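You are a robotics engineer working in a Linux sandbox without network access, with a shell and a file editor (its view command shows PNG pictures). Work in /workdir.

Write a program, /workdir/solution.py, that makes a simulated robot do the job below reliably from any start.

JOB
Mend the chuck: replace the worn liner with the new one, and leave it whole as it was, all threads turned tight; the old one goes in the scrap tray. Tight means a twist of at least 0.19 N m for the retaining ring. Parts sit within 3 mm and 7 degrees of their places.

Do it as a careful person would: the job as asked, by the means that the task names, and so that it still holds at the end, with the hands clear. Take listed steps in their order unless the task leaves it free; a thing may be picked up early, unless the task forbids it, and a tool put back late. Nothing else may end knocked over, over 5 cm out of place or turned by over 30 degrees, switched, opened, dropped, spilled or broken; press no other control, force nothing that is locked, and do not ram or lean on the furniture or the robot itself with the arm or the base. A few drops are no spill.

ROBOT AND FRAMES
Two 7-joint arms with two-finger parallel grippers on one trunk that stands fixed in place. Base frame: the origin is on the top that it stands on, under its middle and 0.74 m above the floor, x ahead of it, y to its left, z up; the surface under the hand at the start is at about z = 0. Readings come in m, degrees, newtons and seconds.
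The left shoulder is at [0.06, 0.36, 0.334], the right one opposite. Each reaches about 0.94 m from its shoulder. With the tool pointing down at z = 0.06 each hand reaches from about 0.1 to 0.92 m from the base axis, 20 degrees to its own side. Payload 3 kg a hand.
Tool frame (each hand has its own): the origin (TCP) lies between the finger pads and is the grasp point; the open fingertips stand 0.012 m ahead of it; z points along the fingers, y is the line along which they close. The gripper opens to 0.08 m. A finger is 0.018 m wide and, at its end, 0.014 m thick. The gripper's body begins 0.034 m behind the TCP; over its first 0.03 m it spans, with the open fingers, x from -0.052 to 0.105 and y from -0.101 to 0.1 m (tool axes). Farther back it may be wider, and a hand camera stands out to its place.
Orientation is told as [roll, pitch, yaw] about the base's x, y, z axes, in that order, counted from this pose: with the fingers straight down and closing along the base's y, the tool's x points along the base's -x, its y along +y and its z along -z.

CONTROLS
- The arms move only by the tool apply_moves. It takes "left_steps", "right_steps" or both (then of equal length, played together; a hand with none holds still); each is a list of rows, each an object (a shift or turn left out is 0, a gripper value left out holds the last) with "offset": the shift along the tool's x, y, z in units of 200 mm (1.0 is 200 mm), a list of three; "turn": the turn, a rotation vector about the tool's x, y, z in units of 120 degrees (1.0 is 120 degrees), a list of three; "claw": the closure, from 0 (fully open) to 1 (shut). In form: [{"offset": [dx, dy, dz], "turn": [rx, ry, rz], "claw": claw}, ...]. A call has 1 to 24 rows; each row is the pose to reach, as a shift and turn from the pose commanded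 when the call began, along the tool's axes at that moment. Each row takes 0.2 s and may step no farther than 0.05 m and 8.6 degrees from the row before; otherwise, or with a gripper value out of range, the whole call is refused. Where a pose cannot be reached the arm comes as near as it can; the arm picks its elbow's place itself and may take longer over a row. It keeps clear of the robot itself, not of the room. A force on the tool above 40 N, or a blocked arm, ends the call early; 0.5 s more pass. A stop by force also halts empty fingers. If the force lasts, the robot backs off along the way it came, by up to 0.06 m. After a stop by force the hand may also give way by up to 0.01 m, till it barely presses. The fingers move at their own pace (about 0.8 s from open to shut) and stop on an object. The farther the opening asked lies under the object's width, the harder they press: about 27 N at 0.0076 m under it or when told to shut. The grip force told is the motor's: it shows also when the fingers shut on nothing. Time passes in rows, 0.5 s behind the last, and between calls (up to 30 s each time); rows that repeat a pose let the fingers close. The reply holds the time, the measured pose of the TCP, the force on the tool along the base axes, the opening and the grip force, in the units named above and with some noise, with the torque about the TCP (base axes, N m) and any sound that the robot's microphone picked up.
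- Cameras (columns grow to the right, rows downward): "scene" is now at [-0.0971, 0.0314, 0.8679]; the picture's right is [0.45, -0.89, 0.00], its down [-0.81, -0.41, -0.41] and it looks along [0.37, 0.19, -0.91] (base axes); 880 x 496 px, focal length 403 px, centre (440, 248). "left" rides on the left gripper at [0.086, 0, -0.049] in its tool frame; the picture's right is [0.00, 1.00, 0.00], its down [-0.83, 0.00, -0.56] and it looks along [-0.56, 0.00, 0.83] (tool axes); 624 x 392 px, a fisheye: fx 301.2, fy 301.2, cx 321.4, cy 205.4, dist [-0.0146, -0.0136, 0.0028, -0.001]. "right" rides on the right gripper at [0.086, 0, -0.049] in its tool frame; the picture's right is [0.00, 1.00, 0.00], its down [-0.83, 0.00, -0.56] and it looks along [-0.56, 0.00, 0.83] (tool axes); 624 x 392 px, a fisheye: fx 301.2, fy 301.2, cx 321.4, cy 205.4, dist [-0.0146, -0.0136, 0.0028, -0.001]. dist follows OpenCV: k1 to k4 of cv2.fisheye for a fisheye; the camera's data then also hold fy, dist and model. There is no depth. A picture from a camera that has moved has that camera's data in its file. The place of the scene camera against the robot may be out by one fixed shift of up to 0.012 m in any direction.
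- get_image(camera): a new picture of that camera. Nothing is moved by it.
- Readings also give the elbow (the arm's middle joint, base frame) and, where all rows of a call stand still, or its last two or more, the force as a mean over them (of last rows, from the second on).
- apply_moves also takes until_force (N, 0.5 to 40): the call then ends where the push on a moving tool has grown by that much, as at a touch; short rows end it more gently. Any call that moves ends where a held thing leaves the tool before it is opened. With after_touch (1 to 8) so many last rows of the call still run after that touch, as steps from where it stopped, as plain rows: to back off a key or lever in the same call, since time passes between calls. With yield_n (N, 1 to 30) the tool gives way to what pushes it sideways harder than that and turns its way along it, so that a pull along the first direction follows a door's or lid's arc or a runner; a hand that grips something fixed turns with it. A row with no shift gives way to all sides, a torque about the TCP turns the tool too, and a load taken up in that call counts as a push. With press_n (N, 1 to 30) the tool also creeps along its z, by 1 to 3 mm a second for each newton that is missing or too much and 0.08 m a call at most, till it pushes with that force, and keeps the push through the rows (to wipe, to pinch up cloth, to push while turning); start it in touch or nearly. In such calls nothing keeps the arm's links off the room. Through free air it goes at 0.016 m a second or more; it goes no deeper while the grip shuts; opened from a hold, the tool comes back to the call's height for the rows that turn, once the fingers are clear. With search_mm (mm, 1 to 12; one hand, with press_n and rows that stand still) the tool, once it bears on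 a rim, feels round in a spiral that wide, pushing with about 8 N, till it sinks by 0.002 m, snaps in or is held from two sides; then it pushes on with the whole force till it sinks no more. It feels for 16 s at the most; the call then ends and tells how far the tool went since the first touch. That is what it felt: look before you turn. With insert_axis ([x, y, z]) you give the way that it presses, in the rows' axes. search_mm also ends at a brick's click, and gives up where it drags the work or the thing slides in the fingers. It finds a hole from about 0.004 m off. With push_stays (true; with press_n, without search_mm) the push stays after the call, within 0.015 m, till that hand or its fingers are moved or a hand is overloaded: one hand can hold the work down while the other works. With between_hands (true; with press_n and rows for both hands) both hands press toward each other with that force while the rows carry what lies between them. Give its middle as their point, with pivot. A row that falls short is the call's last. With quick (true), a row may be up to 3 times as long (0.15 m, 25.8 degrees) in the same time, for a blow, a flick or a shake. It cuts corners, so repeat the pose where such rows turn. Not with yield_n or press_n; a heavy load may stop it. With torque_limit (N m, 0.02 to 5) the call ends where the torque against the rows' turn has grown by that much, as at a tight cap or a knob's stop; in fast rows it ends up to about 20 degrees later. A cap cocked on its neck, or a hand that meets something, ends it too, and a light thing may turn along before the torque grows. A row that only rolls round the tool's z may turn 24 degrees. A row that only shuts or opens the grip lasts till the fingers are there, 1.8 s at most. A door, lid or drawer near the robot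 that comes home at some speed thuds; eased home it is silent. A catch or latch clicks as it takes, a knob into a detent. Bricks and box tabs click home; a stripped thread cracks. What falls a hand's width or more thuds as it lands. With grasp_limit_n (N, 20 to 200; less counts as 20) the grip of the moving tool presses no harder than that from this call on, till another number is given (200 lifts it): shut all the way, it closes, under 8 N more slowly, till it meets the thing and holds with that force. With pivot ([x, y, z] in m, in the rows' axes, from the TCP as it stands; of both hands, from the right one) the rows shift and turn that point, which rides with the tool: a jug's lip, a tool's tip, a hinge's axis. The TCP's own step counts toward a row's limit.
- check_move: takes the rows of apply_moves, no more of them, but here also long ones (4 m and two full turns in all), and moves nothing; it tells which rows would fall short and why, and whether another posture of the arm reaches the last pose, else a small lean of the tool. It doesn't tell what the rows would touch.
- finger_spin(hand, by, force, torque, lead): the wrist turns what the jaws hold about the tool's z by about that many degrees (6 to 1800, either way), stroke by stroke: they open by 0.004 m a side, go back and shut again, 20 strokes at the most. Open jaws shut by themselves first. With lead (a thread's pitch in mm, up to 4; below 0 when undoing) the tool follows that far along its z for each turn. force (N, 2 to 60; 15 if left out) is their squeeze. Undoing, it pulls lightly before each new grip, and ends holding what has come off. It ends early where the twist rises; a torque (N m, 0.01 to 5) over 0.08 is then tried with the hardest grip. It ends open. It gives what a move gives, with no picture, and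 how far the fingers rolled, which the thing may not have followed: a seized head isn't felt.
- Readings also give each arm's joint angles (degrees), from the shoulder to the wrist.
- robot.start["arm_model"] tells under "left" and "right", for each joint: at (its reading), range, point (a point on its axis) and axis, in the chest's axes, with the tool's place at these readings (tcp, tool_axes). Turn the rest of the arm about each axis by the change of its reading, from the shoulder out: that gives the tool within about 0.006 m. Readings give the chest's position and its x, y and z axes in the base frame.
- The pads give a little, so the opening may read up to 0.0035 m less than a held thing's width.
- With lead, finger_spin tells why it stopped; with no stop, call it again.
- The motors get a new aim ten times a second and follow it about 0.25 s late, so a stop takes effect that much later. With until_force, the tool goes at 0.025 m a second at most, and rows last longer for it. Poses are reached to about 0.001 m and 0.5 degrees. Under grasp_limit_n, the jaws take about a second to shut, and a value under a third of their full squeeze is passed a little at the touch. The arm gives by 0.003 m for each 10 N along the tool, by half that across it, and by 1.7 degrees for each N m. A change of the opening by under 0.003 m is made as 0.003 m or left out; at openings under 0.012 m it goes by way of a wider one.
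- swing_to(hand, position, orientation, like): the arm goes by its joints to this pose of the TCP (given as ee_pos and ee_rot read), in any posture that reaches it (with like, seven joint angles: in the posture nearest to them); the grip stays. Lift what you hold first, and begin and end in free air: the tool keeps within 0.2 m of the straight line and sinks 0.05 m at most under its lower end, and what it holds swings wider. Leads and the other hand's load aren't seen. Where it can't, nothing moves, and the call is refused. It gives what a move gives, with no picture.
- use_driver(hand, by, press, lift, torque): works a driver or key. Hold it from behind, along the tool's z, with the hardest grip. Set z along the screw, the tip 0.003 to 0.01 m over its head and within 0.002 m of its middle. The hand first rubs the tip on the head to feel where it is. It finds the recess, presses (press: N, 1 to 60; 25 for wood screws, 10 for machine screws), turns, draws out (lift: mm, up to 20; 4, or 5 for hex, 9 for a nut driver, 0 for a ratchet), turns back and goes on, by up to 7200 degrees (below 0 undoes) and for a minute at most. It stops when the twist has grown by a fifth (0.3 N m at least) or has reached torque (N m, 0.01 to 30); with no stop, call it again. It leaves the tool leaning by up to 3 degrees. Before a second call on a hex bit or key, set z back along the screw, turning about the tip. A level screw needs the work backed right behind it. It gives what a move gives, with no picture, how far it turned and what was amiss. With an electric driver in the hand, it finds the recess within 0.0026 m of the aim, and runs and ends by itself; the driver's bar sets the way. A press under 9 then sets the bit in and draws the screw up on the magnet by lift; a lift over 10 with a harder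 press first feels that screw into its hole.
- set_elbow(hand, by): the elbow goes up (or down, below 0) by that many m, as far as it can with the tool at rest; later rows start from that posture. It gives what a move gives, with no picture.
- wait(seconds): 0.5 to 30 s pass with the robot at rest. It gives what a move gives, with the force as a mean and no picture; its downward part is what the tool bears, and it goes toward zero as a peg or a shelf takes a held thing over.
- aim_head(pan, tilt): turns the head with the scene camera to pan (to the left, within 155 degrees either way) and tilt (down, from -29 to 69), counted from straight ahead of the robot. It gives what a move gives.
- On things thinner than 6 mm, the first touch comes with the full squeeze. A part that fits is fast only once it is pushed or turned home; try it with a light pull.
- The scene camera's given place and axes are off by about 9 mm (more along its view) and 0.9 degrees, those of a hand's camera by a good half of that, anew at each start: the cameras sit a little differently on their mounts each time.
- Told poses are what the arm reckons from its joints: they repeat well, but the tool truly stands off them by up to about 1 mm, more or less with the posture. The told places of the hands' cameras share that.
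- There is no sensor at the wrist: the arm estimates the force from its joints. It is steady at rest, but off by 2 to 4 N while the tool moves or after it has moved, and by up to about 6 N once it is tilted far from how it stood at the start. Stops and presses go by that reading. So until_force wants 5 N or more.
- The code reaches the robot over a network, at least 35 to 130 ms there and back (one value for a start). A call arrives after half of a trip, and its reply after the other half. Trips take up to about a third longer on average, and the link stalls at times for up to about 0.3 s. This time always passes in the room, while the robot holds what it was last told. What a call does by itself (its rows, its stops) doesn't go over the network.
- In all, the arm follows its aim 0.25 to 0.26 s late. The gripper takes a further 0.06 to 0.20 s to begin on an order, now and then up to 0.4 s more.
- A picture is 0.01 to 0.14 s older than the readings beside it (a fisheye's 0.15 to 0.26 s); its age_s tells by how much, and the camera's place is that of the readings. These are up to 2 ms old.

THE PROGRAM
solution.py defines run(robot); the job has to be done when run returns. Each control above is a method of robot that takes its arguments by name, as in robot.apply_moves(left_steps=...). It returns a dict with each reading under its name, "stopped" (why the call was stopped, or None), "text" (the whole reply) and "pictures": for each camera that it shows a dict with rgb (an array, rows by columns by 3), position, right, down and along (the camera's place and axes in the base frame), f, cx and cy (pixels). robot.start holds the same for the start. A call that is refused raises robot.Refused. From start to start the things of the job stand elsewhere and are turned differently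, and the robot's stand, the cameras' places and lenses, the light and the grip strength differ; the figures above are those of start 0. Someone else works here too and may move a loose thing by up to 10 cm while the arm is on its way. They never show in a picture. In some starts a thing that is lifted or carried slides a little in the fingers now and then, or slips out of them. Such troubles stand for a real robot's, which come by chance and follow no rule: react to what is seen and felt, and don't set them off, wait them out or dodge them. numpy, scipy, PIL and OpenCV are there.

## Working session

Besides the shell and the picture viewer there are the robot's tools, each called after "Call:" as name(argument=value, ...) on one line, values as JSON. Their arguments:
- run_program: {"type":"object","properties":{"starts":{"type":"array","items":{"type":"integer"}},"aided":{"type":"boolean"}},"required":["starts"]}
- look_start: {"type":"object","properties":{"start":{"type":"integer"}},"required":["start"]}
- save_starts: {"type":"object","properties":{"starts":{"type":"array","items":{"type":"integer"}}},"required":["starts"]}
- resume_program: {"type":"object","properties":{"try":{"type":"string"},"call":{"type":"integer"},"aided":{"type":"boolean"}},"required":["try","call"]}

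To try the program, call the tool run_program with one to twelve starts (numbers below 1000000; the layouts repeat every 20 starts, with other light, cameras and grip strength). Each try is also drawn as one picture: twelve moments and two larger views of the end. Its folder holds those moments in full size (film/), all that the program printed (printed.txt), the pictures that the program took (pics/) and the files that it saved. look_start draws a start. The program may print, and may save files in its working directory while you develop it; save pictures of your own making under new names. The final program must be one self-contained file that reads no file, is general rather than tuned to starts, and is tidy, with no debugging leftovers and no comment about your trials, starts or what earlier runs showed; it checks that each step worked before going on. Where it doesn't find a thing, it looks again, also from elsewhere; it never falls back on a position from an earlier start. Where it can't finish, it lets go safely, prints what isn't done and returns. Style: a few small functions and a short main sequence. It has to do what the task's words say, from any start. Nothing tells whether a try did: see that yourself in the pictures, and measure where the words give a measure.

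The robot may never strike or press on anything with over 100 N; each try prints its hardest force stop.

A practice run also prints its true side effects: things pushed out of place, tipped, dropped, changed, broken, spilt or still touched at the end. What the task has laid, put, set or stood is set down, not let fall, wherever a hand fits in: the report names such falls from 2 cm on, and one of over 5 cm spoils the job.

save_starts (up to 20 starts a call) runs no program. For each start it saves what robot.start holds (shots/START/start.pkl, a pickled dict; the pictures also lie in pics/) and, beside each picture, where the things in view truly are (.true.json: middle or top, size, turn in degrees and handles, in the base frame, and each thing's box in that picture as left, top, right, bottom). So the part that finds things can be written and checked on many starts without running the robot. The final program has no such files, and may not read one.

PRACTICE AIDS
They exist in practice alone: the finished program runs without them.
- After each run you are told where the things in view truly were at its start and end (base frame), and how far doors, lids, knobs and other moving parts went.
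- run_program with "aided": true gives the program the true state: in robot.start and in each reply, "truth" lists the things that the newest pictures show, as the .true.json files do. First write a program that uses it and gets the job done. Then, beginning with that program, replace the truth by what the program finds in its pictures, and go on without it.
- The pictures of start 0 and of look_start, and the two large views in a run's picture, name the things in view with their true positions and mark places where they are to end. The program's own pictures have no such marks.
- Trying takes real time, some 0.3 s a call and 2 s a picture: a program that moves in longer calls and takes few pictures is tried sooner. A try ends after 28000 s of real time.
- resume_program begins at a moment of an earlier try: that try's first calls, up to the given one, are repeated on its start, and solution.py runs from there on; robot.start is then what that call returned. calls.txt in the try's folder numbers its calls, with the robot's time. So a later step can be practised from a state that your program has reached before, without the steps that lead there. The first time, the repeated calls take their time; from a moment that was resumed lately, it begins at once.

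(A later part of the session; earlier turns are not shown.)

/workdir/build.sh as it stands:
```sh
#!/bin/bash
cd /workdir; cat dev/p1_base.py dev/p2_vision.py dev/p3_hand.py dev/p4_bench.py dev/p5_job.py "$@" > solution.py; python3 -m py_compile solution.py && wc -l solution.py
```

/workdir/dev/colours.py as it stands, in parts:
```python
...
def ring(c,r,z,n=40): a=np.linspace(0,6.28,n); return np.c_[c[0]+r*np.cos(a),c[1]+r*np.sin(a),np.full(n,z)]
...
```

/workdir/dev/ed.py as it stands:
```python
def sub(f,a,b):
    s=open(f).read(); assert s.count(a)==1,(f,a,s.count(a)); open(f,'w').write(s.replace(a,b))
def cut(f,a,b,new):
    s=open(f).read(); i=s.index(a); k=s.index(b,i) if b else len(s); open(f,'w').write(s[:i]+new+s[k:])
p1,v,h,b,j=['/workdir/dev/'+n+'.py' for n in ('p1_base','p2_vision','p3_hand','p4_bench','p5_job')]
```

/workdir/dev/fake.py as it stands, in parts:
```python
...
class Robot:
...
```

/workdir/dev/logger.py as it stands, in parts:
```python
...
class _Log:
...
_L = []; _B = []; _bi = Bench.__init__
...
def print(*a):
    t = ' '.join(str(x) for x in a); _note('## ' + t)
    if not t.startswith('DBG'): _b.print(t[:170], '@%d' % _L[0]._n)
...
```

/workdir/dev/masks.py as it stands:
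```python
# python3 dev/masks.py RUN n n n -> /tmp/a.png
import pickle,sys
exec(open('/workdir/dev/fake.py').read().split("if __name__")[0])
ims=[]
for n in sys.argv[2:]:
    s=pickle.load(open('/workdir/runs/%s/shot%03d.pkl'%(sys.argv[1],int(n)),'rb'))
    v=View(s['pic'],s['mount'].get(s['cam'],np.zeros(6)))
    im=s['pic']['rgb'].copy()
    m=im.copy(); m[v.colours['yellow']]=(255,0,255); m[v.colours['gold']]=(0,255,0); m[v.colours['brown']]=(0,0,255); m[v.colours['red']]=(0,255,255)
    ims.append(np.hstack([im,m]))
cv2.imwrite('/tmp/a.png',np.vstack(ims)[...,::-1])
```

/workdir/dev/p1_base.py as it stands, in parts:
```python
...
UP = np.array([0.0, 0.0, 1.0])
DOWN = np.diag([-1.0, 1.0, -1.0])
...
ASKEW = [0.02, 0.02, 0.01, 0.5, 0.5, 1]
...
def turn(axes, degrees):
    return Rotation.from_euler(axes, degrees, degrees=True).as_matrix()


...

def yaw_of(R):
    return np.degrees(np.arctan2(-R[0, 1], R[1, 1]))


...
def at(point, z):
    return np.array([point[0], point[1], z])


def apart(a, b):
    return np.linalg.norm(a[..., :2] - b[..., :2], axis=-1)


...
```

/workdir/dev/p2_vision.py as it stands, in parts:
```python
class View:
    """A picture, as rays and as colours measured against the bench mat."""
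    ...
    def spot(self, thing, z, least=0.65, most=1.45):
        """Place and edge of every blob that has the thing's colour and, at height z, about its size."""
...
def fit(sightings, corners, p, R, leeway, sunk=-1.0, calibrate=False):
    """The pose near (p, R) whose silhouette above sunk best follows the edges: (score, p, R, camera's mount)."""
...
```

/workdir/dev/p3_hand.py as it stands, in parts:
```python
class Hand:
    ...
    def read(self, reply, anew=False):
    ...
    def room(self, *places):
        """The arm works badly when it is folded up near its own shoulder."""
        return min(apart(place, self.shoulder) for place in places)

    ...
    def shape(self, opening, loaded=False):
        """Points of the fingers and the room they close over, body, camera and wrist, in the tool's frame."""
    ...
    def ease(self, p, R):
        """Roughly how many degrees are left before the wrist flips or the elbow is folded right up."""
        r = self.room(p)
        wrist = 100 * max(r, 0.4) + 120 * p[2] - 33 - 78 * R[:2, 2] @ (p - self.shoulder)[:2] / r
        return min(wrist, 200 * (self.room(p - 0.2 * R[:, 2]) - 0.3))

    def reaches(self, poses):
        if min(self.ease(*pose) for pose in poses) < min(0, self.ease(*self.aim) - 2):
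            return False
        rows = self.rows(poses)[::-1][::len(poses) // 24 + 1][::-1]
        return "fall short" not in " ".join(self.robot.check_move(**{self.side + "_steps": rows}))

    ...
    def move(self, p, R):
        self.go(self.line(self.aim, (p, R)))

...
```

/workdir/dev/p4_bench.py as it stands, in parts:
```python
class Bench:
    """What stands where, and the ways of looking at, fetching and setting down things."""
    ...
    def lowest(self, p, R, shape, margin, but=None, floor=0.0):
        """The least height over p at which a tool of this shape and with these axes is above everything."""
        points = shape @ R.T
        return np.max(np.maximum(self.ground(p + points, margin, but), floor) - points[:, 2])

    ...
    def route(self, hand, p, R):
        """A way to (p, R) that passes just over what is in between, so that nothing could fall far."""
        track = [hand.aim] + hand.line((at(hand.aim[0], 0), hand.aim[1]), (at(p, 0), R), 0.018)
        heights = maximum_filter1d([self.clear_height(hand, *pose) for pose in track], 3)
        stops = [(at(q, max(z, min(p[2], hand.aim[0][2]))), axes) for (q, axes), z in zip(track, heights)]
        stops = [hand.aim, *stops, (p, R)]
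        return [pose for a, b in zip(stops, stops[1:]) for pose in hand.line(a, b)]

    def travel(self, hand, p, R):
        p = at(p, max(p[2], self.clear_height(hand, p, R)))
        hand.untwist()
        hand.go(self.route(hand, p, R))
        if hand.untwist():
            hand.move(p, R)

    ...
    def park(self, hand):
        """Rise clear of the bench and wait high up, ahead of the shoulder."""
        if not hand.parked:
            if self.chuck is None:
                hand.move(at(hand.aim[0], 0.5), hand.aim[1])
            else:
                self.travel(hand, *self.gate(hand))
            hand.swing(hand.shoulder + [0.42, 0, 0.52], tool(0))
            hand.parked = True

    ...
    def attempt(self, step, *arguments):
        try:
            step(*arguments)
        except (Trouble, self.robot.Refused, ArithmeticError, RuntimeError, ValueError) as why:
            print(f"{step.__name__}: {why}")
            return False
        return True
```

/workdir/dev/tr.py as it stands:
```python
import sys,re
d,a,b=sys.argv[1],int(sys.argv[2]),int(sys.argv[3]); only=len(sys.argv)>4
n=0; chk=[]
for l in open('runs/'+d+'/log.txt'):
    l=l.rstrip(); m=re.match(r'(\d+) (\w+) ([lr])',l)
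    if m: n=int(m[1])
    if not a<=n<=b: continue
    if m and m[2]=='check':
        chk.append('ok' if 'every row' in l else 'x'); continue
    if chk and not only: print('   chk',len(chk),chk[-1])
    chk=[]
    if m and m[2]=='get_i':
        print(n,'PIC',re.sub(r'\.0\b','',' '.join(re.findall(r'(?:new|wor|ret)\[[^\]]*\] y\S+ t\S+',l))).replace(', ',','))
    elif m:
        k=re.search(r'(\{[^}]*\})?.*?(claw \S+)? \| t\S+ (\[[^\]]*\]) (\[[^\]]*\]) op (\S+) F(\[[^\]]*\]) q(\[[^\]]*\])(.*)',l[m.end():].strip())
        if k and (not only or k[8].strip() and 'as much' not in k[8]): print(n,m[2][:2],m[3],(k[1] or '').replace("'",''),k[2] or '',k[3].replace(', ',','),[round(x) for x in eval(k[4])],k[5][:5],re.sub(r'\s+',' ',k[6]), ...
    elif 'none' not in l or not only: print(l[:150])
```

```bash
cd /workdir; python3 dev/tr.py 038_start208 164 228 | cut -c1-290
```

```text
164 ap l  claw 0.05 [0.1846,-0.0854,0.1194] [0, 0, -120] 0.075 [2 2 1] [ 54 9 19 145 -7 26 -40] 
165 ap l   [0.1845,-0.0857,0.0722] [0, 0, -120] 0.075 [0 2 1] [ 59 17 14 144 -12 20 -37] 
166 ap l   [0.1845,-0.0857,0.0723] [0, 0, -120] 0.075 [0 2 1] [ 59 17 14 144 -11 20 -37] 
167 PIC 
   LOOK ring [ 0.1838 -0.0859  0.0145] yaw-0.6 lean0 moved 0.9
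168 ap l   [0.1845,-0.0857,0.0723] [0, 0, -120] 0.075 [0 2 1] [ 59 17 14 144 -11 20 -37] 
169 ap l {until_force: 9}  [0.184,-0.0862,0.0177] [0, 0, -120] 0.075 [-1 2 1] [ 63 26 9 141 -17 13 -33] 
170 ap l  claw 1.00 [0.184,-0.0861,0.0178] [0, 0, -120] 0.055 [-1 2 2] [ 63 26 9 141 -17 13 -33] 
171 ap l {until_force: 15}  [0.1844,-0.0863,0.038] [0, 0, -120] 0.055 [ 0 0 -3] [ 61 23 11 142 -15 15 -34] 
172 ap l   [0.3,-0.0884,0.1141] [0, 0, -107] 0.000 [-2 1 -1] [ 49 16 12 136 -6 29 -41]  STOP 10 (left hand): the held thing left the tool
## screw_ring_on: the ring slipped out of the fingers
173 ap l  claw 0.03 [0.3002,-0.0884,0.1141] [0, 0, -107] 0.077 [-2 1 -1] [ 49 16 12 136 -6 29 -41] 
   chk 1 ok
175 ap l   [0.3001,-0.0883,0.12] [0, 0, -107] 0.077 [ 0 2 -2] [ 49 15 12 136 -6 30 -40] 
176 PIC 
   LOOK ring [ 0.2025 -0.0605  0.0145] yaw177.7 lean180 moved 101.4
   chk 1 ok
178 ap l   [0.3301,-0.0896,0.1495] [0, 0, -104] 0.077 [ 1 2 -2] [ 47 13 12 132 -5 35 -42] 
   chk 1 ok
180 ap l  claw 0.05 [0.3301,-0.0897,0.1494] [0, 0, -104] 0.077 [ 1 2 -2] [ 47 13 12 132 -5 35 -42] 
181 ap l   [0.204,-0.0623,0.0726] [0, -14, 130] 0.077 [-1 1 -1] [ 28 23 39 137 -17 39 -149] 
182 ap l   [0.2037,-0.062,0.0724] [0, -14, 130] 0.077 [-1 1 -1] [ 28 23 39 138 -17 39 -149] 
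183 ap l   [0.2037,-0.062,0.0724] [0, -14, 130] 0.077 [-1 1 -1] [ 28 23 39 138 -17 39 -149] 
184 PIC 
   LOOK ring [ 0.2043 -0.0624  0.0145] yaw-177.3 lean180 moved 2.6
185 ap l   [0.2056,-0.0637,0.0726] [0, -14, 130] 0.077 [-1 2 -2] [ 28 24 39 137 -17 40 -149] 
186 ap l {until_force: 9}  [0.2055,-0.0638,0.0168] [0, -14, 130] 0.077 [-2 2 1] [ 33 32 32 135 -25 34 -144] 
187 ap l  claw 1.00 [0.2054,-0.0638,0.0171] [0, -14, 130] 0.055 [-1 2 0] [ 33 32 32 135 -25 34 -144] 
188 ap l {until_force: 15}  [0.2053,-0.0638,0.0366] [0, -14, 130] 0.055 [ 0 2 -3] [ 31 29 35 136 -22 36 -146] 
   chk 2 ok
191 ap l   [0.1581,-0.112,0.0742] [0, 57, -150] 0.055 [ 0 2 -2] [ 57 43 40 114 -65 93 -15] 
192 ap l   [0.1584,-0.1121,0.0738] [0, 57, -150] 0.055 [-1 1 -2] [ 57 44 40 114 -65 93 -15] 
193 PIC 
   LOOK worn liner none
   LOOK scrap tray none
   chk 1 ok
195 ap l   [0.1583,-0.1121,0.0738] [0, 57, -150] 0.055 [-1 1 -2] [ 57 44 40 114 -65 93 -15] 
196 ap l {until_force: 5}  [0.158,-0.1129,0.0392] [0, 57, -150] 0.055 [-3 1 0] [ 58 48 39 112 -67 93 -13]  STOP 14 (left hand): F changed by as much as was asked
197 ap l  claw 0.05 [0.1581,-0.1129,0.0392] [0, 57, -150] 0.075 [-3 1 1] [ 58 48 39 112 -67 93 -13] 
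   chk 8 x
206 ap l   [0.176,-0.115,0.0934] [0, 52, -146] 0.075 [-3 4 0] [ 51 40 42 115 -62 90 -17]  left hand out of reach, approached as far as the arm can: row 4 (row 4: the arm would meet the other arm; short by 0.013 m and 5.
## screw_ring_on: the left hand was held up: out of reach
207 ap l  claw 0.03 [0.176,-0.1151,0.0933] [0, 52, -146] 0.075 [-3 4 0] [ 51 40 42 115 -62 90 -17] 
   chk 8 x
216 ap l   [0.176,-0.1151,0.0933] [0, 52, -146] 0.075 [-3 4 0] [ 51 40 42 115 -62 90 -17]  left hand out of reach, approached as far as the arm can: row 2 (row 2: the arm would meet the other arm; short by 0.015 m and 6.
## screw_ring_on: the left hand was held up: out of reach
217 ap l  claw 0.03 [0.176,-0.1151,0.0934] [0, 52, -146] 0.075 [-3 4 0] [ 51 40 42 115 -62 90 -17] 
   chk 8 x
226 ap l   [0.1764,-0.1149,0.0943] [0, 52, -146] 0.075 [-2 4 -1] [ 51 40 42 115 -62 90 -17]  left hand out of reach, approached as far as the arm can: row 2 (row 2: the arm would meet the other arm; short by 0.015 m and 6.
## screw_ring_on: the left hand was held up: out of reach
227 ap l  claw 0.03 [0.1763,-0.115,0.0943] [0, 52, -146] 0.075 [-2 4 -1] [ 51 40 42 115 -62 90 -17] 
```

View /workdir/runs/038_start208/film.png

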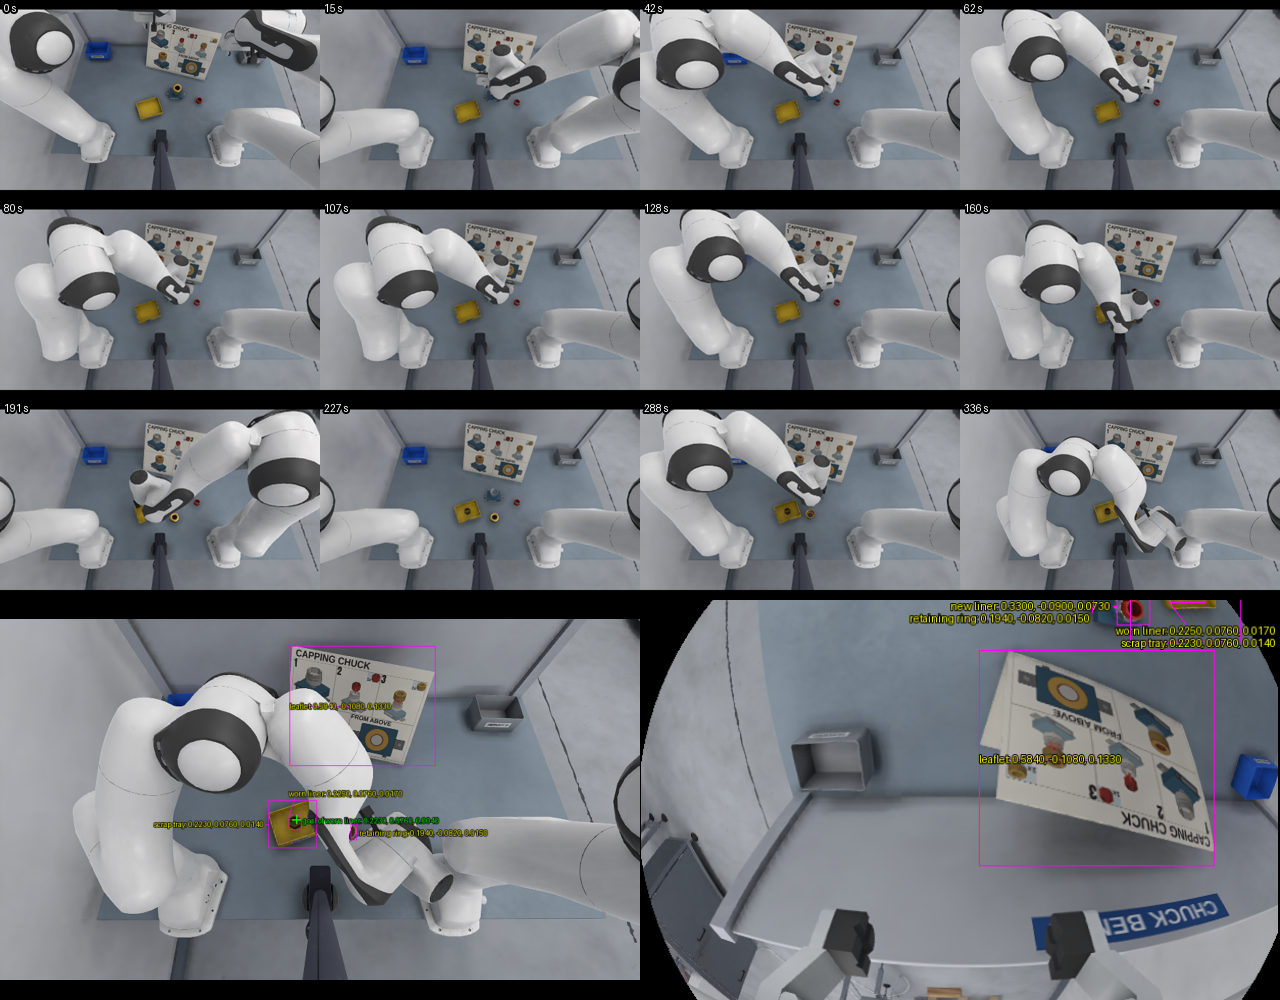

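```bash
cd /workdir; cat > /tmp/e.py <<'E'
exec(open('/workdir/dev/ed.py').read())
sub(b,'''        """Rise clear of the bench and wait high up, ahead of the shoulder."""
        if not hand.parked:
            if self.chuck is None:
                hand.move(at(hand.aim[0], 0.5), hand.aim[1])
            else:
                self.travel(hand, *self.gate(hand))
''','''        """Rise clear of the bench, from a tight corner without turning, and wait high up ahead of the shoulder."""
        if not hand.parked:
            p, R = hand.aim
            if self.chuck is None:
                hand.move(at(p, 0.5), R)
            else:
                gate = self.gate(hand)
                exits = gate, (gate[0], R), (at(self.chuck, 0.25), R), (at(p, 0.3), R)
                self.travel(hand, *next((way for way in exits if hand.reaches(self.route(hand, *way))), gate))
''')
E
python3 /tmp/e.py; ./build.sh dev/logger.py
```

```text
905 solution.py
```

Call:
run_program(starts=[208], aided=true)

```text
start 208: the program ran to its end; ended at 416 s after 212 calls; force stops 1, the hardest at 40 N; side effects: none; picture: runs/039_start208/film.png
truly, at the start (base frame, m): new liner middle [0.285, -0.236, 0.013], turned 76.0 degrees; retaining ring middle [0.33, -0.09, 0.077], turned -90.0 degrees; worn liner middle [0.33, -0.09, 0.073], turned -90.0 degrees; scrap tray top [0.222, 0.076, 0.004], turned -70.0 degrees; leaflet middle [0.584, -0.108, 0.133], turned -105.0 degrees
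truly, at the end (base frame, m): new liner middle [0.33, -0.09, 0.073], turned 89.0 degrees; retaining ring middle [0.33, -0.09, 0.077], turned -10.0 degrees; worn liner middle [0.225, 0.074, 0.017], turned -30.0 degrees; scrap tray top [0.223, 0.076, 0.004], turned -70.0 degrees
screw_ring_on: the ring slipped out of the fingers @176
the chuck is mended @212
```

```bash
cd /workdir; grep -n "^ *20[5-7]" runs/038_start208/calls.txt | cut -c1-150; cat > dev/t_park.py <<'E'

def run(robot):
    _L.append(_Log(robot)); b = Bench(_L[0])
    b.chuck = np.array([0.33, -0.09, 0]); R = turn('z', -15); b.leaflet = np.array([0.584, -0.108, 0]) - 0.0965 * R[:, 0], R
    b.ring.p = np.array([0.194, -0.082, 0.0145]); b.new.p = at(b.chuck, 0.073)
    b.hands[1].parked = True
    b.attempt(b.park, b.hands[0])
    print(b.hands[0].p, b.hands[0].parked)
E
./build.sh dev/logger.py dev/t_park.py
```

```text
205:205 321.6 s check_move
206:206 323.1 s apply_moves
207:207 323.9 s apply_moves
913 solution.py
```

Call:
resume_program(try="038_start208", call=207)

```text
start 208: the program ran to its end; ended at 333 s after 5 calls; force stops 0; side effects: none; picture: runs/040_start208/film.png
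truly, at the start (base frame, m): new liner middle [0.285, -0.236, 0.013], turned 76.0 degrees; retaining ring middle [0.33, -0.09, 0.077], turned -90.0 degrees; worn liner middle [0.33, -0.09, 0.073], turned -90.0 degrees; scrap tray top [0.222, 0.076, 0.004], turned -70.0 degrees; leaflet middle [0.584, -0.108, 0.133], turned -105.0 degrees
truly, at the end (base frame, m): new liner middle [0.33, -0.09, 0.073], turned 90.0 degrees; retaining ring middle [0.194, -0.082, 0.015], turned -106.0 degrees; worn liner middle [0.225, 0.076, 0.017], turned -30.0 degrees; scrap tray top [0.223, 0.076, 0.004], turned -70.0 degrees
[0.4797 0.3603 0.5205] True @5
```

```bash
cd /workdir; cat > /tmp/e.py <<'E'
exec(open('/workdir/dev/ed.py').read())
sub(b,'''                if self.lowest(p, R, hand.shape(part.span), margin, part) < p[2] - 0.002 \\
                        and hand.reaches(self.route(hand, p, R)):
''','''                cornered = any(arm.room(wrist(p, R)) < min(0.26, arm.room(p) - 0.01) for arm in self.hands)
                if not cornered and self.lowest(p, R, hand.shape(part.span), margin, part) < p[2] - 0.002 \\
                        and hand.reaches(self.route(hand, p, R)):
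''')
sub(h,'''        wrist = 100 * max(r, 0.4) + 120 * p[2] - 33 - 78 * R[:2, 2] @ (p - self.shoulder)[:2] / r
        return min(wrist, 200 * (self.room(p - 0.2 * R[:, 2]) - 0.3))''','''        bend = 100 * max(r, 0.4) + 120 * p[2] - 33 - 78 * R[:2, 2] @ (p - self.shoulder)[:2] / r
        return min(bend, 200 * (self.room(wrist(p, R)) - 0.3))''')
sub(p1,'''def yaw_of(R):''','''def wrist(p, R):
    return p - 0.2 * R[:, 2]


def yaw_of(R):''')
E
python3 /tmp/e.py; python3 dev/fake.py 30 | tail -12; ./build.sh dev/logger.py
```

```text
4 15 ring up [ 0.351 -0.034  0.014] 177 neither hand []
17 1 ring flip [0.265 0.088 0.014] 329 6 ['r 120/40->40 [0.39 0.26] lean90', 'r 120/40->40 [ 0.32 -0.14] lean90', 'l 120/0->57 [ 0.34 -0.21] lean0']
9 3 ring up [ 0.392 -0.121  0.014] 174 neither hand []
20
('new liner', np.str_('lie')) {1: 68, 2: 72, 3: 2, 4: 1}
('ring', np.str_('lie')) {1: 76, 2: 73, 3: 2}
('new liner', np.str_('flip')) {0: 68, 1: 7}
('new liner', np.str_('up')) {0: 73, 1: 9}
('ring', np.str_('up')) {0: 70, 'neither hand': 2, 1: 8}
('ring', np.str_('flip')) {2: 54, 3: 14, 6: 1}
910 solution.py
```

Call:
run_program(starts=[212,213,214,215,216,217,218,219,220,221,222,223])

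```text
start 212: the program ran to its end; ended at 397 s after 190 calls; force stops 0; side effects: none; picture: runs/041_start212/film.png
truly, at the start (base frame, m): new liner middle [0.29, -0.138, 0.013], turned -110.0 degrees; retaining ring middle [0.33, 0.11, 0.077], turned -90.0 degrees; worn liner middle [0.33, 0.11, 0.073], turned -90.0 degrees; scrap tray top [0.238, 0.217, 0.004], turned -72.0 degrees; leaflet middle [0.574, 0.129, 0.133], turned -85.0 degrees; waiting bin middle [0.64, 0.66, 0.038], turned -87.0 degrees; serviced bin middle [0.632, -0.43, 0.038], turned -92.0 degrees; scrap tray middle [0.238, 0.217, 0.014], turned -72.0 degrees
truly, at the end (base frame, m): new liner middle [0.33, 0.11, 0.073], turned -90.0 degrees; retaining ring middle [0.33, 0.11, 0.077], turned -117.0 degrees; worn liner middle [0.241, 0.217, 0.017], turned -30.0 degrees; scrap tray top [0.238, 0.217, 0.004], turned -72.0 degrees
the chuck is mended @190

start 213: the program ran to its end; ended at 400 s after 196 calls; force stops 1, the hardest at 40 N; side effects: none; picture: runs/041_start213/film.png
truly, at the start (base frame, m): new liner middle [0.301, 0.033, 0.013], turned 59.0 degrees; retaining ring middle [0.23, -0.04, 0.077], turned -90.0 degrees; worn liner middle [0.23, -0.04, 0.073], turned -90.0 degrees; scrap tray top [0.209, 0.212, 0.004], turned -73.0 degrees; leaflet middle [0.497, -0.006, 0.133], turned -105.0 degrees; waiting bin middle [0.54, 0.51, 0.038], turned -87.0 degrees
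truly, at the end (base frame, m): new liner middle [0.23, -0.04, 0.073], turned 30.0 degrees; retaining ring middle [0.23, -0.04, 0.077], turned -85.0 degrees; worn liner middle [0.212, 0.212, 0.017], turned -30.0 degrees; scrap tray top [0.209, 0.213, 0.004], turned -73.0 degrees
the chuck is mended @196

start 214: the program ran to its end; ended at 462 s after 219 calls; force stops 0; side effects: none; picture: runs/041_start214/film.png
truly, at the start (base frame, m): new liner middle [0.27, -0.155, 0.013], turned 140.0 degrees; retaining ring middle [0.33, 0.01, 0.077], turned -90.0 degrees; worn liner middle [0.33, 0.01, 0.073], turned -90.0 degrees; scrap tray top [0.204, 0.199, 0.004], turned -53.0 degrees; leaflet middle [0.582, 0.047, 0.133], turned -79.0 degrees; serviced bin middle [0.632, -0.53, 0.038], turned -92.0 degrees; scrap tray middle [0.204, 0.199, 0.014], turned -53.0 degrees
truly, at the end (base frame, m): new liner middle [0.33, 0.01, 0.073], turned 152.0 degrees; retaining ring middle [0.33, 0.01, 0.077], turned -74.0 degrees; worn liner middle [0.205, 0.198, 0.017], turned -150.0 degrees; scrap tray top [0.204, 0.2, 0.004], turned -53.0 degrees
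the chuck is mended @219

start 215: the program ran to its end; ended at 395 s after 198 calls; force stops 0; side effects: none; picture: runs/041_start215/film.png
truly, at the start (base frame, m): new liner middle [0.222, -0.048, 0.013], turned -31.0 degrees; retaining ring middle [0.33, -0.09, 0.077], turned -90.0 degrees; worn liner middle [0.33, -0.09, 0.073], turned -90.0 degrees; scrap tray top [0.255, 0.159, 0.004], turned -73.0 degrees; leaflet middle [0.59, 0.003, 0.133], turned -98.0 degrees; waiting bin middle [0.64, 0.46, 0.038], turned -87.0 degrees; scrap tray middle [0.255, 0.159, 0.014], turned -73.0 degrees
truly, at the end (base frame, m): new liner middle [0.33, -0.09, 0.073], turned -30.0 degrees; retaining ring middle [0.33, -0.09, 0.077], turned -95.0 degrees; worn liner middle [0.257, 0.161, 0.017], turned -30.0 degrees; scrap tray top [0.255, 0.159, 0.004], turned -73.0 degrees
the chuck is mended @198

start 216: the program ran to its end; ended at 451 s after 211 calls; force stops 0; side effects: none; picture: runs/041_start216/film.png
truly, at the start (base frame, m): new liner middle [0.39, 0.084, 0.013], turned 18.0 degrees; retaining ring middle [0.33, 0.01, 0.077], turned -90.0 degrees; worn liner middle [0.33, 0.01, 0.073], turned -90.0 degrees; scrap tray top [0.277, 0.239, 0.004], turned -123.0 degrees; leaflet middle [0.552, -0.006, 0.133], turned -97.0 degrees; waiting bin middle [0.64, 0.56, 0.038], turned -87.0 degrees; scrap tray middle [0.277, 0.239, 0.014], turned -123.0 degrees
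truly, at the end (base frame, m): new liner middle [0.33, 0.01, 0.073], turned -30.0 degrees; retaining ring middle [0.33, 0.01, 0.077], turned -174.0 degrees; worn liner middle [0.279, 0.237, 0.017], turned -91.0 degrees; scrap tray top [0.277, 0.239, 0.004], turned -123.0 degrees
screw_ring_on: the ring slipped out of the fingers @173
the chuck is mended @211

start 217: the program ran to its end; ended at 491 s after 286 calls; force stops 1, the hardest at 40 N; side effects: none; picture: runs/041_start217/film.png
truly, at the start (base frame, m): new liner middle [0.133, -0.25, 0.013], turned -10.0 degrees; retaining ring middle [0.23, 0.01, 0.077], turned -90.0 degrees; worn liner middle [0.23, 0.01, 0.073], turned -90.0 degrees; scrap tray top [0.221, 0.216, 0.004], turned -102.0 degrees; leaflet middle [0.479, -0.013, 0.133], turned -70.0 degrees; scrap tray middle [0.221, 0.216, 0.014], turned -102.0 degrees
truly, at the end (base frame, m): new liner middle [0.23, 0.01, 0.073], turned 89.0 degrees; retaining ring middle [0.23, 0.01, 0.077], turned -68.0 degrees; worn liner middle [0.223, 0.215, 0.017], turned -60.0 degrees; scrap tray top [0.221, 0.217, 0.004], turned -102.0 degrees
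the chuck is mended @286

start 218: the program ran to its end; ended at 391 s after 184 calls; force stops 0; side effects: none; picture: runs/041_start218/film.png
truly, at the start (base frame, m): new liner middle [0.281, 0.149, 0.013], turned 7.0 degrees; retaining ring middle [0.33, 0.06, 0.077], turned -90.0 degrees; worn liner middle [0.33, 0.06, 0.073], turned -90.0 degrees; scrap tray top [0.322, 0.281, 0.004], turned -72.0 degrees; leaflet middle [0.584, -0.074, 0.133], turned -83.0 degrees; waiting bin middle [0.64, 0.61, 0.038], turned -87.0 degrees; scrap tray middle [0.322, 0.281, 0.014], turned -72.0 degrees
truly, at the end (base frame, m): new liner middle [0.33, 0.06, 0.073], turned 30.0 degrees; retaining ring middle [0.33, 0.06, 0.077], turned -88.0 degrees; worn liner middle [0.325, 0.282, 0.017], turned -30.0 degrees; scrap tray top [0.322, 0.282, 0.004], turned -72.0 degrees
the chuck is mended @184

start 219: the program ran to its end; ended at 419 s after 209 calls; force stops 0; side effects: none; picture: runs/041_start219/film.png
truly, at the start (base frame, m): new liner middle [0.215, -0.297, 0.013], turned 53.0 degrees; retaining ring middle [0.28, -0.09, 0.077], turned -90.0 degrees; worn liner middle [0.28, -0.09, 0.073], turned -90.0 degrees; scrap tray top [0.155, 0.015, 0.004], turned -104.0 degrees; leaflet middle [0.521, -0.054, 0.133], turned -99.0 degrees
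truly, at the end (base frame, m): new liner middle [0.28, -0.09, 0.073], turned 88.0 degrees; retaining ring middle [0.28, -0.09, 0.077], turned -88.0 degrees; worn liner middle [0.157, 0.016, 0.017], turned -151.0 degrees; scrap tray top [0.155, 0.015, 0.004], turned -104.0 degrees
the chuck is mended @209

start 220: the program ran to its end; ended at 398 s after 182 calls; force stops 0; side effects: none; picture: runs/041_start220/film.png
truly, at the start (base frame, m): new liner middle [0.175, 0.049, 0.013], turned 94.0 degrees; retaining ring middle [0.33, 0.06, 0.077], turned -90.0 degrees; worn liner middle [0.33, 0.06, 0.073], turned -90.0 degrees; scrap tray top [0.304, 0.319, 0.004], turned -53.0 degrees; leaflet middle [0.555, 0.04, 0.133], turned -97.0 degrees; waiting bin middle [0.64, 0.61, 0.038], turned -87.0 degrees; scrap tray middle [0.304, 0.319, 0.014], turned -53.0 degrees
truly, at the end (base frame, m): new liner middle [0.33, 0.06, 0.073], turned 89.0 degrees; retaining ring middle [0.33, 0.06, 0.077], turned -99.0 degrees; worn liner middle [0.303, 0.317, 0.017], turned -149.0 degrees; scrap tray top [0.304, 0.319, 0.004], turned -53.0 degrees
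the chuck is mended @182

start 221: the program ran to its end; ended at 261 s after 167 calls; force stops 0; side effects: none; picture: runs/041_start221/film.png
truly, at the start (base frame, m): new liner middle [0.231, -0.244, 0.013], turned 7.0 degrees; retaining ring middle [0.18, -0.04, 0.077], turned -90.0 degrees; worn liner middle [0.18, -0.04, 0.073], turned -90.0 degrees; scrap tray top [0.177, 0.135, 0.004], turned -61.0 degrees; leaflet middle [0.448, 0.053, 0.133], turned -91.0 degrees; serviced bin middle [0.482, -0.58, 0.038], turned -92.0 degrees; scrap tray middle [0.177, 0.135, 0.014], turned -61.0 degrees
truly, at the end (base frame, m): new liner middle [0.231, -0.244, 0.013], turned 7.0 degrees; retaining ring middle [0.304, -0.178, 0.015], turned -154.0 degrees; worn liner middle [0.18, -0.183, 0.017], turned -37.0 degrees; scrap tray top [0.177, 0.135, 0.004], turned -61.0 degrees
take_ring_off: something is under the ring @85
put: something is under the ring @93
scrap_worn_liner: the worn liner is not to be seen on the chuck @107
scrap_worn_liner: the worn liner is not to be seen on the chuck @118
scrap_worn_liner: the worn liner is not to be seen on the chuck @129
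scrap_worn_liner: the worn liner is not to be seen on the chuck @140
scrap_worn_liner: the worn liner is not to be seen on the chuck @151
scrap_worn_liner: the worn liner is not to be seen on the chuck @162
not done: scrap_worn_liner, fit_new_liner, screw_ring_on @167

start 222: the program ran to its end; ended at 392 s after 192 calls; force stops 0; side effects: none; picture: runs/041_start222/film.png
truly, at the start (base frame, m): new liner middle [0.21, -0.113, 0.013], turned -5.0 degrees; retaining ring middle [0.33, -0.09, 0.077], turned -90.0 degrees; worn liner middle [0.33, -0.09, 0.073], turned -90.0 degrees; scrap tray top [0.31, 0.068, 0.004], turned -114.0 degrees; leaflet middle [0.584, 0.034, 0.133], turned -76.0 degrees; scrap tray middle [0.31, 0.068, 0.014], turned -114.0 degrees; serviced bin middle [0.632, -0.63, 0.038], turned -92.0 degrees
truly, at the end (base frame, m): new liner middle [0.33, -0.09, 0.073], turned -29.0 degrees; retaining ring middle [0.33, -0.09, 0.077], turned -76.0 degrees; worn liner middle [0.307, 0.068, 0.017], turned 0.0 degrees; scrap tray top [0.31, 0.068, 0.004], turned -114.0 degrees
the chuck is mended @192

start 223: the program ran to its end; ended at 425 s after 203 calls; force stops 0; side effects: none; picture: runs/041_start223/film.png
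truly, at the start (base frame, m): new liner middle [0.184, -0.154, 0.013], turned -124.0 degrees; retaining ring middle [0.28, -0.09, 0.077], turned -90.0 degrees; worn liner middle [0.28, -0.09, 0.073], turned -90.0 degrees; scrap tray top [0.194, 0.07, 0.004], turned -95.0 degrees; leaflet middle [0.571, -0.133, 0.133], turned -85.0 degrees
truly, at the end (base frame, m): new liner middle [0.28, -0.09, 0.073], turned -149.0 degrees; retaining ring middle [0.28, -0.09, 0.077], turned -29.0 degrees; worn liner middle [0.198, 0.069, 0.017], turned -60.0 degrees; scrap tray top [0.194, 0.07, 0.004], turned -95.0 degrees
the chuck is mended @203
```

```bash
cd /workdir; python3 dev/tr.py 041_start221 62 102 | cut -c1-200; python3 dev/masks.py 041_start221 81 89 97 2>&1 | tail -1; ls runs/041_start221/shot*
```

```text
62 ap l   [0.1808,-0.0402,0.084] [0, 0, -28] 0.055 [3 1 0] [ 76 10 -3 153 1 18 45] 
63 ap l {until_force: 10}  [0.1808,-0.0402,0.084] [0, 0, -28] 0.055 [0 1 0] [ 76 10 -2 153 1 18 45]  STOP 3 (left hand): F changed by as much as was asked
64 ap l {until_force: 5}  [0.1808,-0.0402,0.084] [0, 0, -28] 0.055 [ 3 1 -1] [ 76 10 -2 153 1 18 44] 
65 ap l  claw 0.05 [0.1801,-0.0404,0.0839] [0, 0, -28] 0.075 [0 0 0] [ 76 10 -2 153 1 18 44] 
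66 ap l   [0.1801,-0.0401,0.0844] [0, 0, 175] 0.075 [-1 0 -1] [ 49 10 22 152 -12 18 -103] 
67 ap l   [0.1799,-0.0401,0.084] [0, 0, 152] 0.075 [-1 1 0] [ 44 11 26 152 -15 18 -124] 
68 ap l  claw 1.00 [0.18,-0.0399,0.0839] [0, 0, 152] 0.055 [-1 1 0] [ 44 11 26 152 -15 18 -124] 
69 ap l   [0.1811,-0.0406,0.0851] [0, 0, -28] 0.055 [ 2 -3 -1] [ 75 10 -2 153 1 18 45] 
70 ap l {until_force: 10}  [0.1811,-0.0406,0.0851] [0, 0, -28] 0.055 [-1 -1 -1] [ 75 10 -2 153 1 18 45]  STOP 3 (left hand): F changed by as much as was asked
71 ap l {until_force: 5}  [0.1811,-0.0406,0.0851] [0, 0, -28] 0.055 [ 2 0 -1] [ 75 10 -2 153 1 18 45] 
72 ap l  claw 0.05 [0.1799,-0.0397,0.0848] [0, 0, -28] 0.075 [-1 0 -1] [ 75 9 -2 153 1 18 45] 
73 ap l   [0.1798,-0.04,0.0845] [0, 0, 175] 0.075 [ 0 1 -2] [ 48 10 22 152 -12 18 -103] 
74 ap l   [0.1797,-0.0401,0.0847] [0, 0, 152] 0.075 [ 1 0 -2] [ 44 11 26 152 -15 19 -124] 
75 ap l  claw 1.00 [0.1797,-0.04,0.0847] [0, 0, 152] 0.055 [ 1 0 -1] [ 44 11 26 152 -15 19 -124] 
76 ap l   [0.1809,-0.0403,0.0857] [0, 0, -28] 0.055 [ 2 -3 -2] [ 74 9 -1 153 0 18 46] 
77 ap l {until_force: 10}  [0.1798,-0.0401,0.1022] [0, 0, -28] 0.054 [0 2 0] [ 74 6 -1 153 0 21 45]  STOP 9 (left hand): F changed by as much as was asked
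78 ap l {until_force: 18}  [0.1799,-0.0401,0.1107] [0, 0, -28] 0.054 [-1 1 -2] [ 74 5 0 153 0 22 45] 
   chk 1 ok
80 ap l   [0.2764,-0.1606,0.0587] [0, 0, -30] 0.054 [ 0 2 -3] [ 68 29 0 124 1 27 37] 
81 PIC 
   LOOK new liner [ 0.2317 -0.2476  0.013 ] yaw5.8 lean0 moved 3.2
   LOOK scrap tray none
   chk 1 ok
83 ap l   [0.2763,-0.1606,0.0588] [0, 0, -30] 0.054 [ 0 2 -3] [ 68 29 0 124 1 27 37] 
84 ap l {until_force: 5}  [0.2761,-0.1605,0.0497] [0, 0, -30] 0.054 [ 0 0 -3] [ 68 30 0 123 1 26 37]  STOP 5 (left hand): F changed by as much as was asked
85 ap l {until_force: 7}  [0.2761,-0.1604,0.0495] [0, 0, -30] 0.054 [ 0 0 -3] [ 68 30 0 123 1 26 37]  STOP 3 (left hand): F changed by as much as was asked
## take_ring_off: something is under the ring
86 ap l {until_force: 15}  [0.276,-0.1603,0.0695] [0, 0, -30] 0.054 [-1 0 -3] [ 68 28 0 124 1 28 37] 
   chk 1 ok
88 ap l   [0.2759,-0.1606,0.0578] [0, 0, -30] 0.054 [-1 0 -2] [ 68 29 0 124 1 27 37] 
89 PIC 
   LOOK new liner [ 0.2316 -0.2473  0.013 ] yaw5.8 lean0 moved 0.3
   LOOK scrap tray none
   chk 1 ok
91 ap l   [0.2759,-0.1606,0.0579] [0, 0, -30] 0.054 [-1 0 -2] [ 68 29 0 124 1 27 37] 
92 ap l {until_force: 5}  [0.276,-0.1606,0.0491] [0, 0, -30] 0.054 [-1 0 -1] [ 67 30 0 123 1 26 37]  STOP 5 (left hand): F changed by as much as was asked
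93 ap l {until_force: 7}  [0.2761,-0.1606,0.0491] [0, 0, -30] 0.054 [ 0 0 -2] [ 67 30 0 123 1 26 37]  STOP 2 (left hand): F changed by as much as was asked
## put: something is under the ring
94 ap l {until_force: 5}  [0.2762,-0.1609,0.0492] [0, 0, -30] 0.054 [ 0 -1 -2] [ 67 30 0 123 1 26 37]  STOP 2 (left hand): F changed by as much as was asked
95 ap l  claw 0.03 [0.2762,-0.1609,0.0493] [0, 0, -30] 0.077 [0 0 0] [ 67 30 0 123 1 26 37] 
   chk 1 ok
97 ap l   [0.1802,-0.0395,0.1494] [0, 0, -118] 0.077 [ 0 0 -1] [ 52 -2 21 153 2 29 -46] 
98 PIC 
   LOOK ring [ 0.3087 -0.1804  0.0145] yaw-179.9 lean180 moved 200.8
   chk 1 ok
100 ap l   [0.18,-0.0402,0.1491] [0, 0, 132] 0.077 [-1 1 0] [ 54 -2 19 153 2 28 -156] 
101 PIC 
FileNotFoundError: [Errno 2] No such file or directory: '/workdir/runs/041_start221/shot097.pkl'
runs/041_start221/shot006.pkl
runs/041_start221/shot011.pkl
runs/041_start221/shot014.pkl
runs/041_start221/shot017.pkl
runs/041_start221/shot026.pkl
runs/041_start221/shot029.pkl
runs/041_start221/shot032.pkl
runs/041_start221/shot035.pkl
runs/041_start221/shot081.pkl
runs/041_start221/shot089.pkl
runs/041_start221/shot098.pkl
runs/041_start221/shot101.pkl
runs/041_start221/shot104.pkl
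runs/041_start221/shot107.pkl
runs/041_start221/shot112.pkl
runs/041_start221/shot115.pkl
runs/041_start221/shot118.pkl
runs/041_start221/shot123.pkl
runs/041_start221/shot126.pkl
runs/041_start221/shot129.pkl
runs/041_start221/shot134.pkl
runs/041_start221/shot137.pkl
runs/041_start221/shot140.pkl
runs/041_start221/shot145.pkl
runs/041_start221/shot148.pkl
runs/041_start221/shot151.pkl
runs/041_start221/shot156.pkl
runs/041_start221/shot159.pkl
runs/041_start221/shot162.pkl
```

```bash
cd /workdir; python3 dev/masks.py 041_start221 35 81 98
```

```text
(no output)
```

View /tmp/a.png

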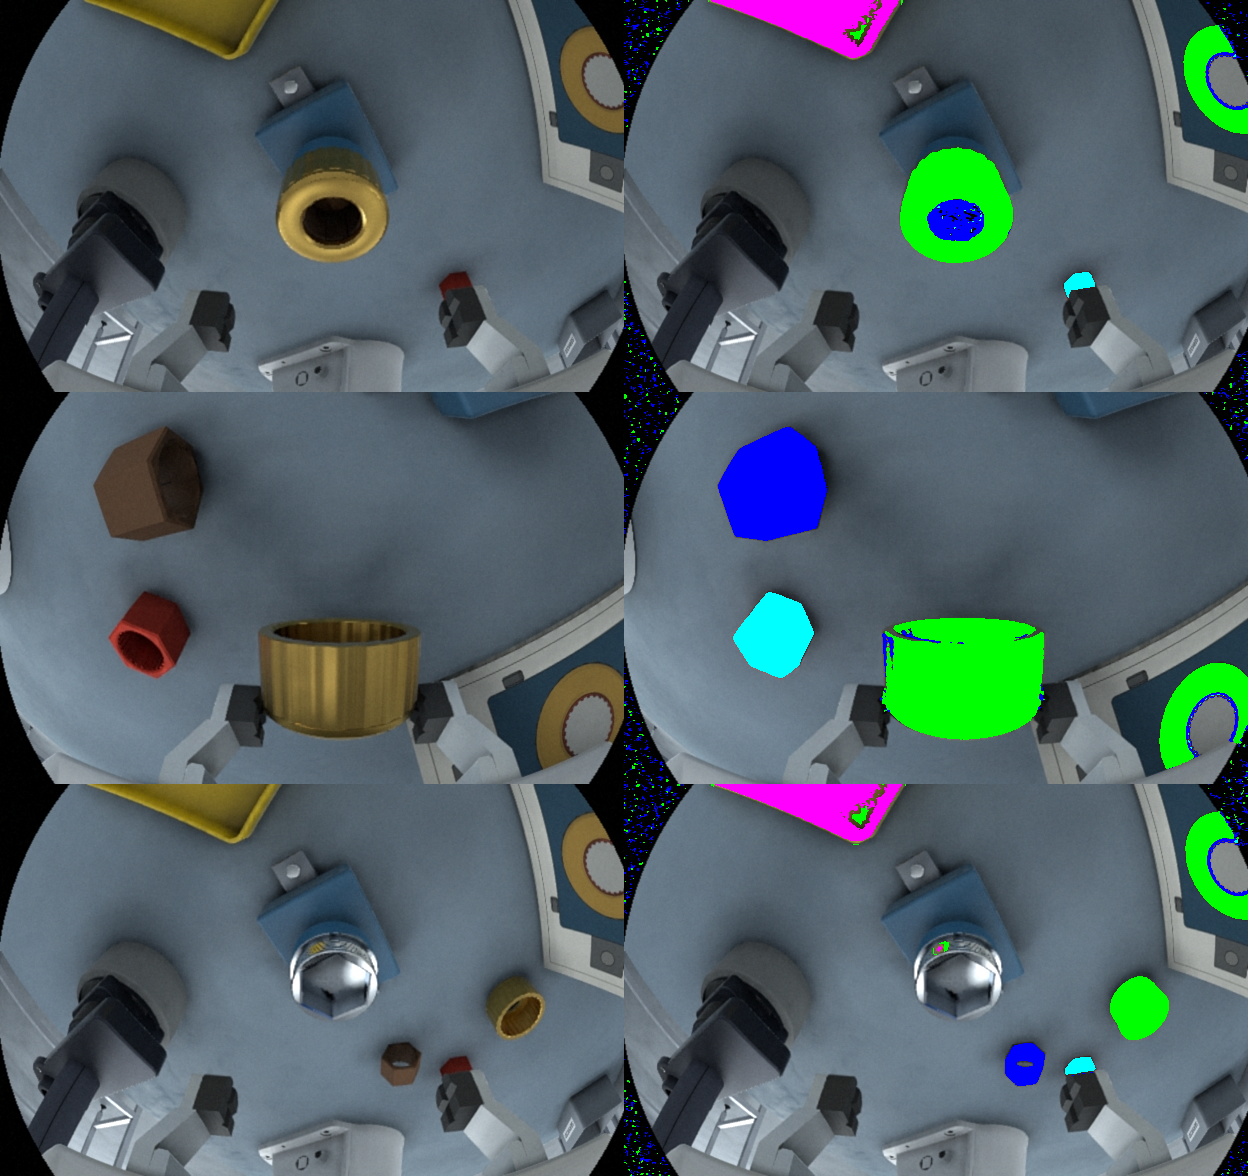

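```bash
cd /workdir; cat > dev/inhand.py <<'E'
import sys
exec(open('/workdir/dev/fake.py').read().split("if __name__")[0])
ring=Bench(Robot()).ring
def job(d):
    L=open(d+'/log.txt').read().split('\n'); pulls=[]; z=None; n=None
    for l in L:
        m=re.match(r'(\d+) (\w+) ([lr]).*?\| t\S+ (\[[^\]]*\]) \[[^\]]*\] op (\S+)',l)
        if m:
            zz=eval(m[4])[2]
            if "'until_force': 10" in l or "'until_force': 18" in l: pulls.append('%.0f%s'%((zz-z)*1000,'s' if 'STOP' in l else ''))
            z=zz; op=float(m[5])
        if l.startswith('##'): return d,pulls,l[:60]
        m=re.match(r'(\d+) get_i',l)
        if m and pulls and op<0.06: n=int(m[1]); break
    if n is None: return d,pulls,None
    s=pickle.load(open(d+'/shot%03d.pkl'%n,'rb')); c=s['cam']; v=View(s['pic'],s.get('mount',{}).get(c,np.zeros(6)))
    p=np.array(s['last'][c+'_ee_pos']); R=turn('xyz',s['last'][c+'_ee_rot'])@DOWN
    seen=sorted(v.spot(ring,p[2]-0.003,0.5,1.8),key=lambda x:apart(x[0],p))[:1]
    if not seen: return d,pulls,'none'
    sc,q,S,_=fit([(v,seen[0][1])],ring.corners,p-0.003*UP,np.eye(3),ASKEW)
    T=[(t['tilt'],np.round((np.array(t['centre'])-p)@R*1000)) for t in s['truth'] or [] if t['name']=='retaining ring']
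    return d,pulls,'score %.2f off %s tilt %.0f'%(sc,np.round((q-p)@R*1000),np.degrees(np.arccos(S[2,2]))),T
from multiprocessing import Pool
for r in Pool().map(job,sorted(glob.glob('runs/'+sys.argv[1]))):
    print(r[0][5:],' '.join(r[1][4:]),*r[2:])
E
python3 dev/inhand.py '03[148]*'; python3 dev/inhand.py '041*'
```

```text
031_start100  ## DBG flange 24.3 1.0
031_start101  ## DBG flange 12.5 1.0
031_start102  ## DBG flange 12.1 1.0
031_start103  ## DBG flange 13.6 1.0
031_start104  ## DBG flange 11.2 1.0
031_start105  ## DBG flange 9.9 1.0
031_start106  ## DBG flange 12.1 1.0
031_start107  ## DBG flange 15.9 1.0
031_start108  ## DBG flange 13.7 1.0
031_start109  ## DBG flange 13.0 1.0
034_start110 0s 4s 0s 0s 0s -0s 25 score 0.31 off [ 3. -1.  1.] tilt 13 [(0, array([-0., -1.,  3.]))]
034_start111 0s 0s 25 score 0.36 off [4. 1. 0.] tilt 13 [(0, array([ 0., -0.,  2.]))]
034_start112 0s 25 score 0.39 off [ 4. -0.  0.] tilt 9 [(0, array([ 1., -1.,  3.]))]
034_start113 0s 25 score 0.61 off [1. 0. 1.] tilt 2 [(0, array([0., 0., 3.]))]
034_start114 0s 0s 25 score 0.36 off [3. 1. 1.] tilt 14 [(0, array([-0.,  0.,  3.]))]
034_start115 0s 0s 25 score 0.51 off [ 3. -0.  1.] tilt 3 [(0, array([3., 0., 3.]))]
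034_start116 0s 0s 25 score 0.68 off [2. 0. 1.] tilt 2 [(0, array([ 0., -0.,  4.]))]
034_start117 0s 25 score 0.36 off [ 2.  1. -0.] tilt 7 [(0, array([0., 0., 2.]))]
034_start118 0s 25 score 0.75 off [1. 0. 1.] tilt 1 [(0, array([0., 1., 3.]))]
034_start119 0s 25 score 0.68 off [ 2. -1. -1.] tilt 1 [(0, array([-1., -0.,  2.]))]
038_start200 0s 25 0 score 0.39 off [3. 1. 2.] tilt 12 []
038_start201 0s 25 -0 score 0.48 off [-0.  0.  1.] tilt 2 []
038_start202 0s 0s 26 -0 ## take_ring_off: the ring slipped out of the fingers
038_start203 0s 25 0 score 0.47 off [ 3. -2.  0.] tilt 2 []
038_start204 0s 0s 25 0 score 0.74 off [ 0. -0.  1.] tilt 1 []
038_start205 0s 0s 25 -0 score 0.65 off [ 1. -1.  1.] tilt 2 []
038_start206 0s 0s 25 0 score 0.41 off [1. 0. 1.] tilt 6 []
038_start207 0s 25 0 score 0.40 off [6. 1. 2.] tilt 18 []
038_start208 0s 0s 25 -0 score 0.76 off [ 1. -1.  2.] tilt 1 []
038_start209 0s 25 -0 score 0.72 off [-0.  1.  3.] tilt 0 []
038_start210 0s 0s 26 0 score 0.68 off [0. 1. 2.] tilt 2 []
038_start211 0s 25 0 score 0.66 off [ 2. -0.  1.] tilt 0 []
041_start212 0s 25 -0 score 0.50 off [ 1. -1.  1.] tilt 3 []
041_start213 0s 25 -0 score 0.37 off [ 1. -0.  2.] tilt 7 []
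041_start214 0s 0s 25 -0 score 0.48 off [-0. -0. -0.] tilt 2 []
041_start215 0s 25 -0 score 0.35 off [2. 0. 2.] tilt 9 []
041_start216 0s 0s 25 0 score 0.65 off [-0.  1.  1.] tilt 3 []
041_start217 0s 0s 25 -0 score 0.69 off [1. 0. 1.] tilt 0 []
041_start218 0s 25 -0 score 0.39 off [2. 1. 1.] tilt 11 []
041_start219 0s 25 0 score 0.64 off [0. 1. 2.] tilt 1 []
041_start220 0s 26 -0 score 0.65 off [ 0. -0.  2.] tilt 3 []
041_start221 0s 16s 9 score 0.34 off [ 6. -0.  9.] tilt 24 []
041_start222 0s 25 -0 score 0.62 off [ 2. -0.  2.] tilt 1 []
041_start223 0s 0s 25 -0 score 0.33 off [ 4. -0.  2.] tilt 15 []
```

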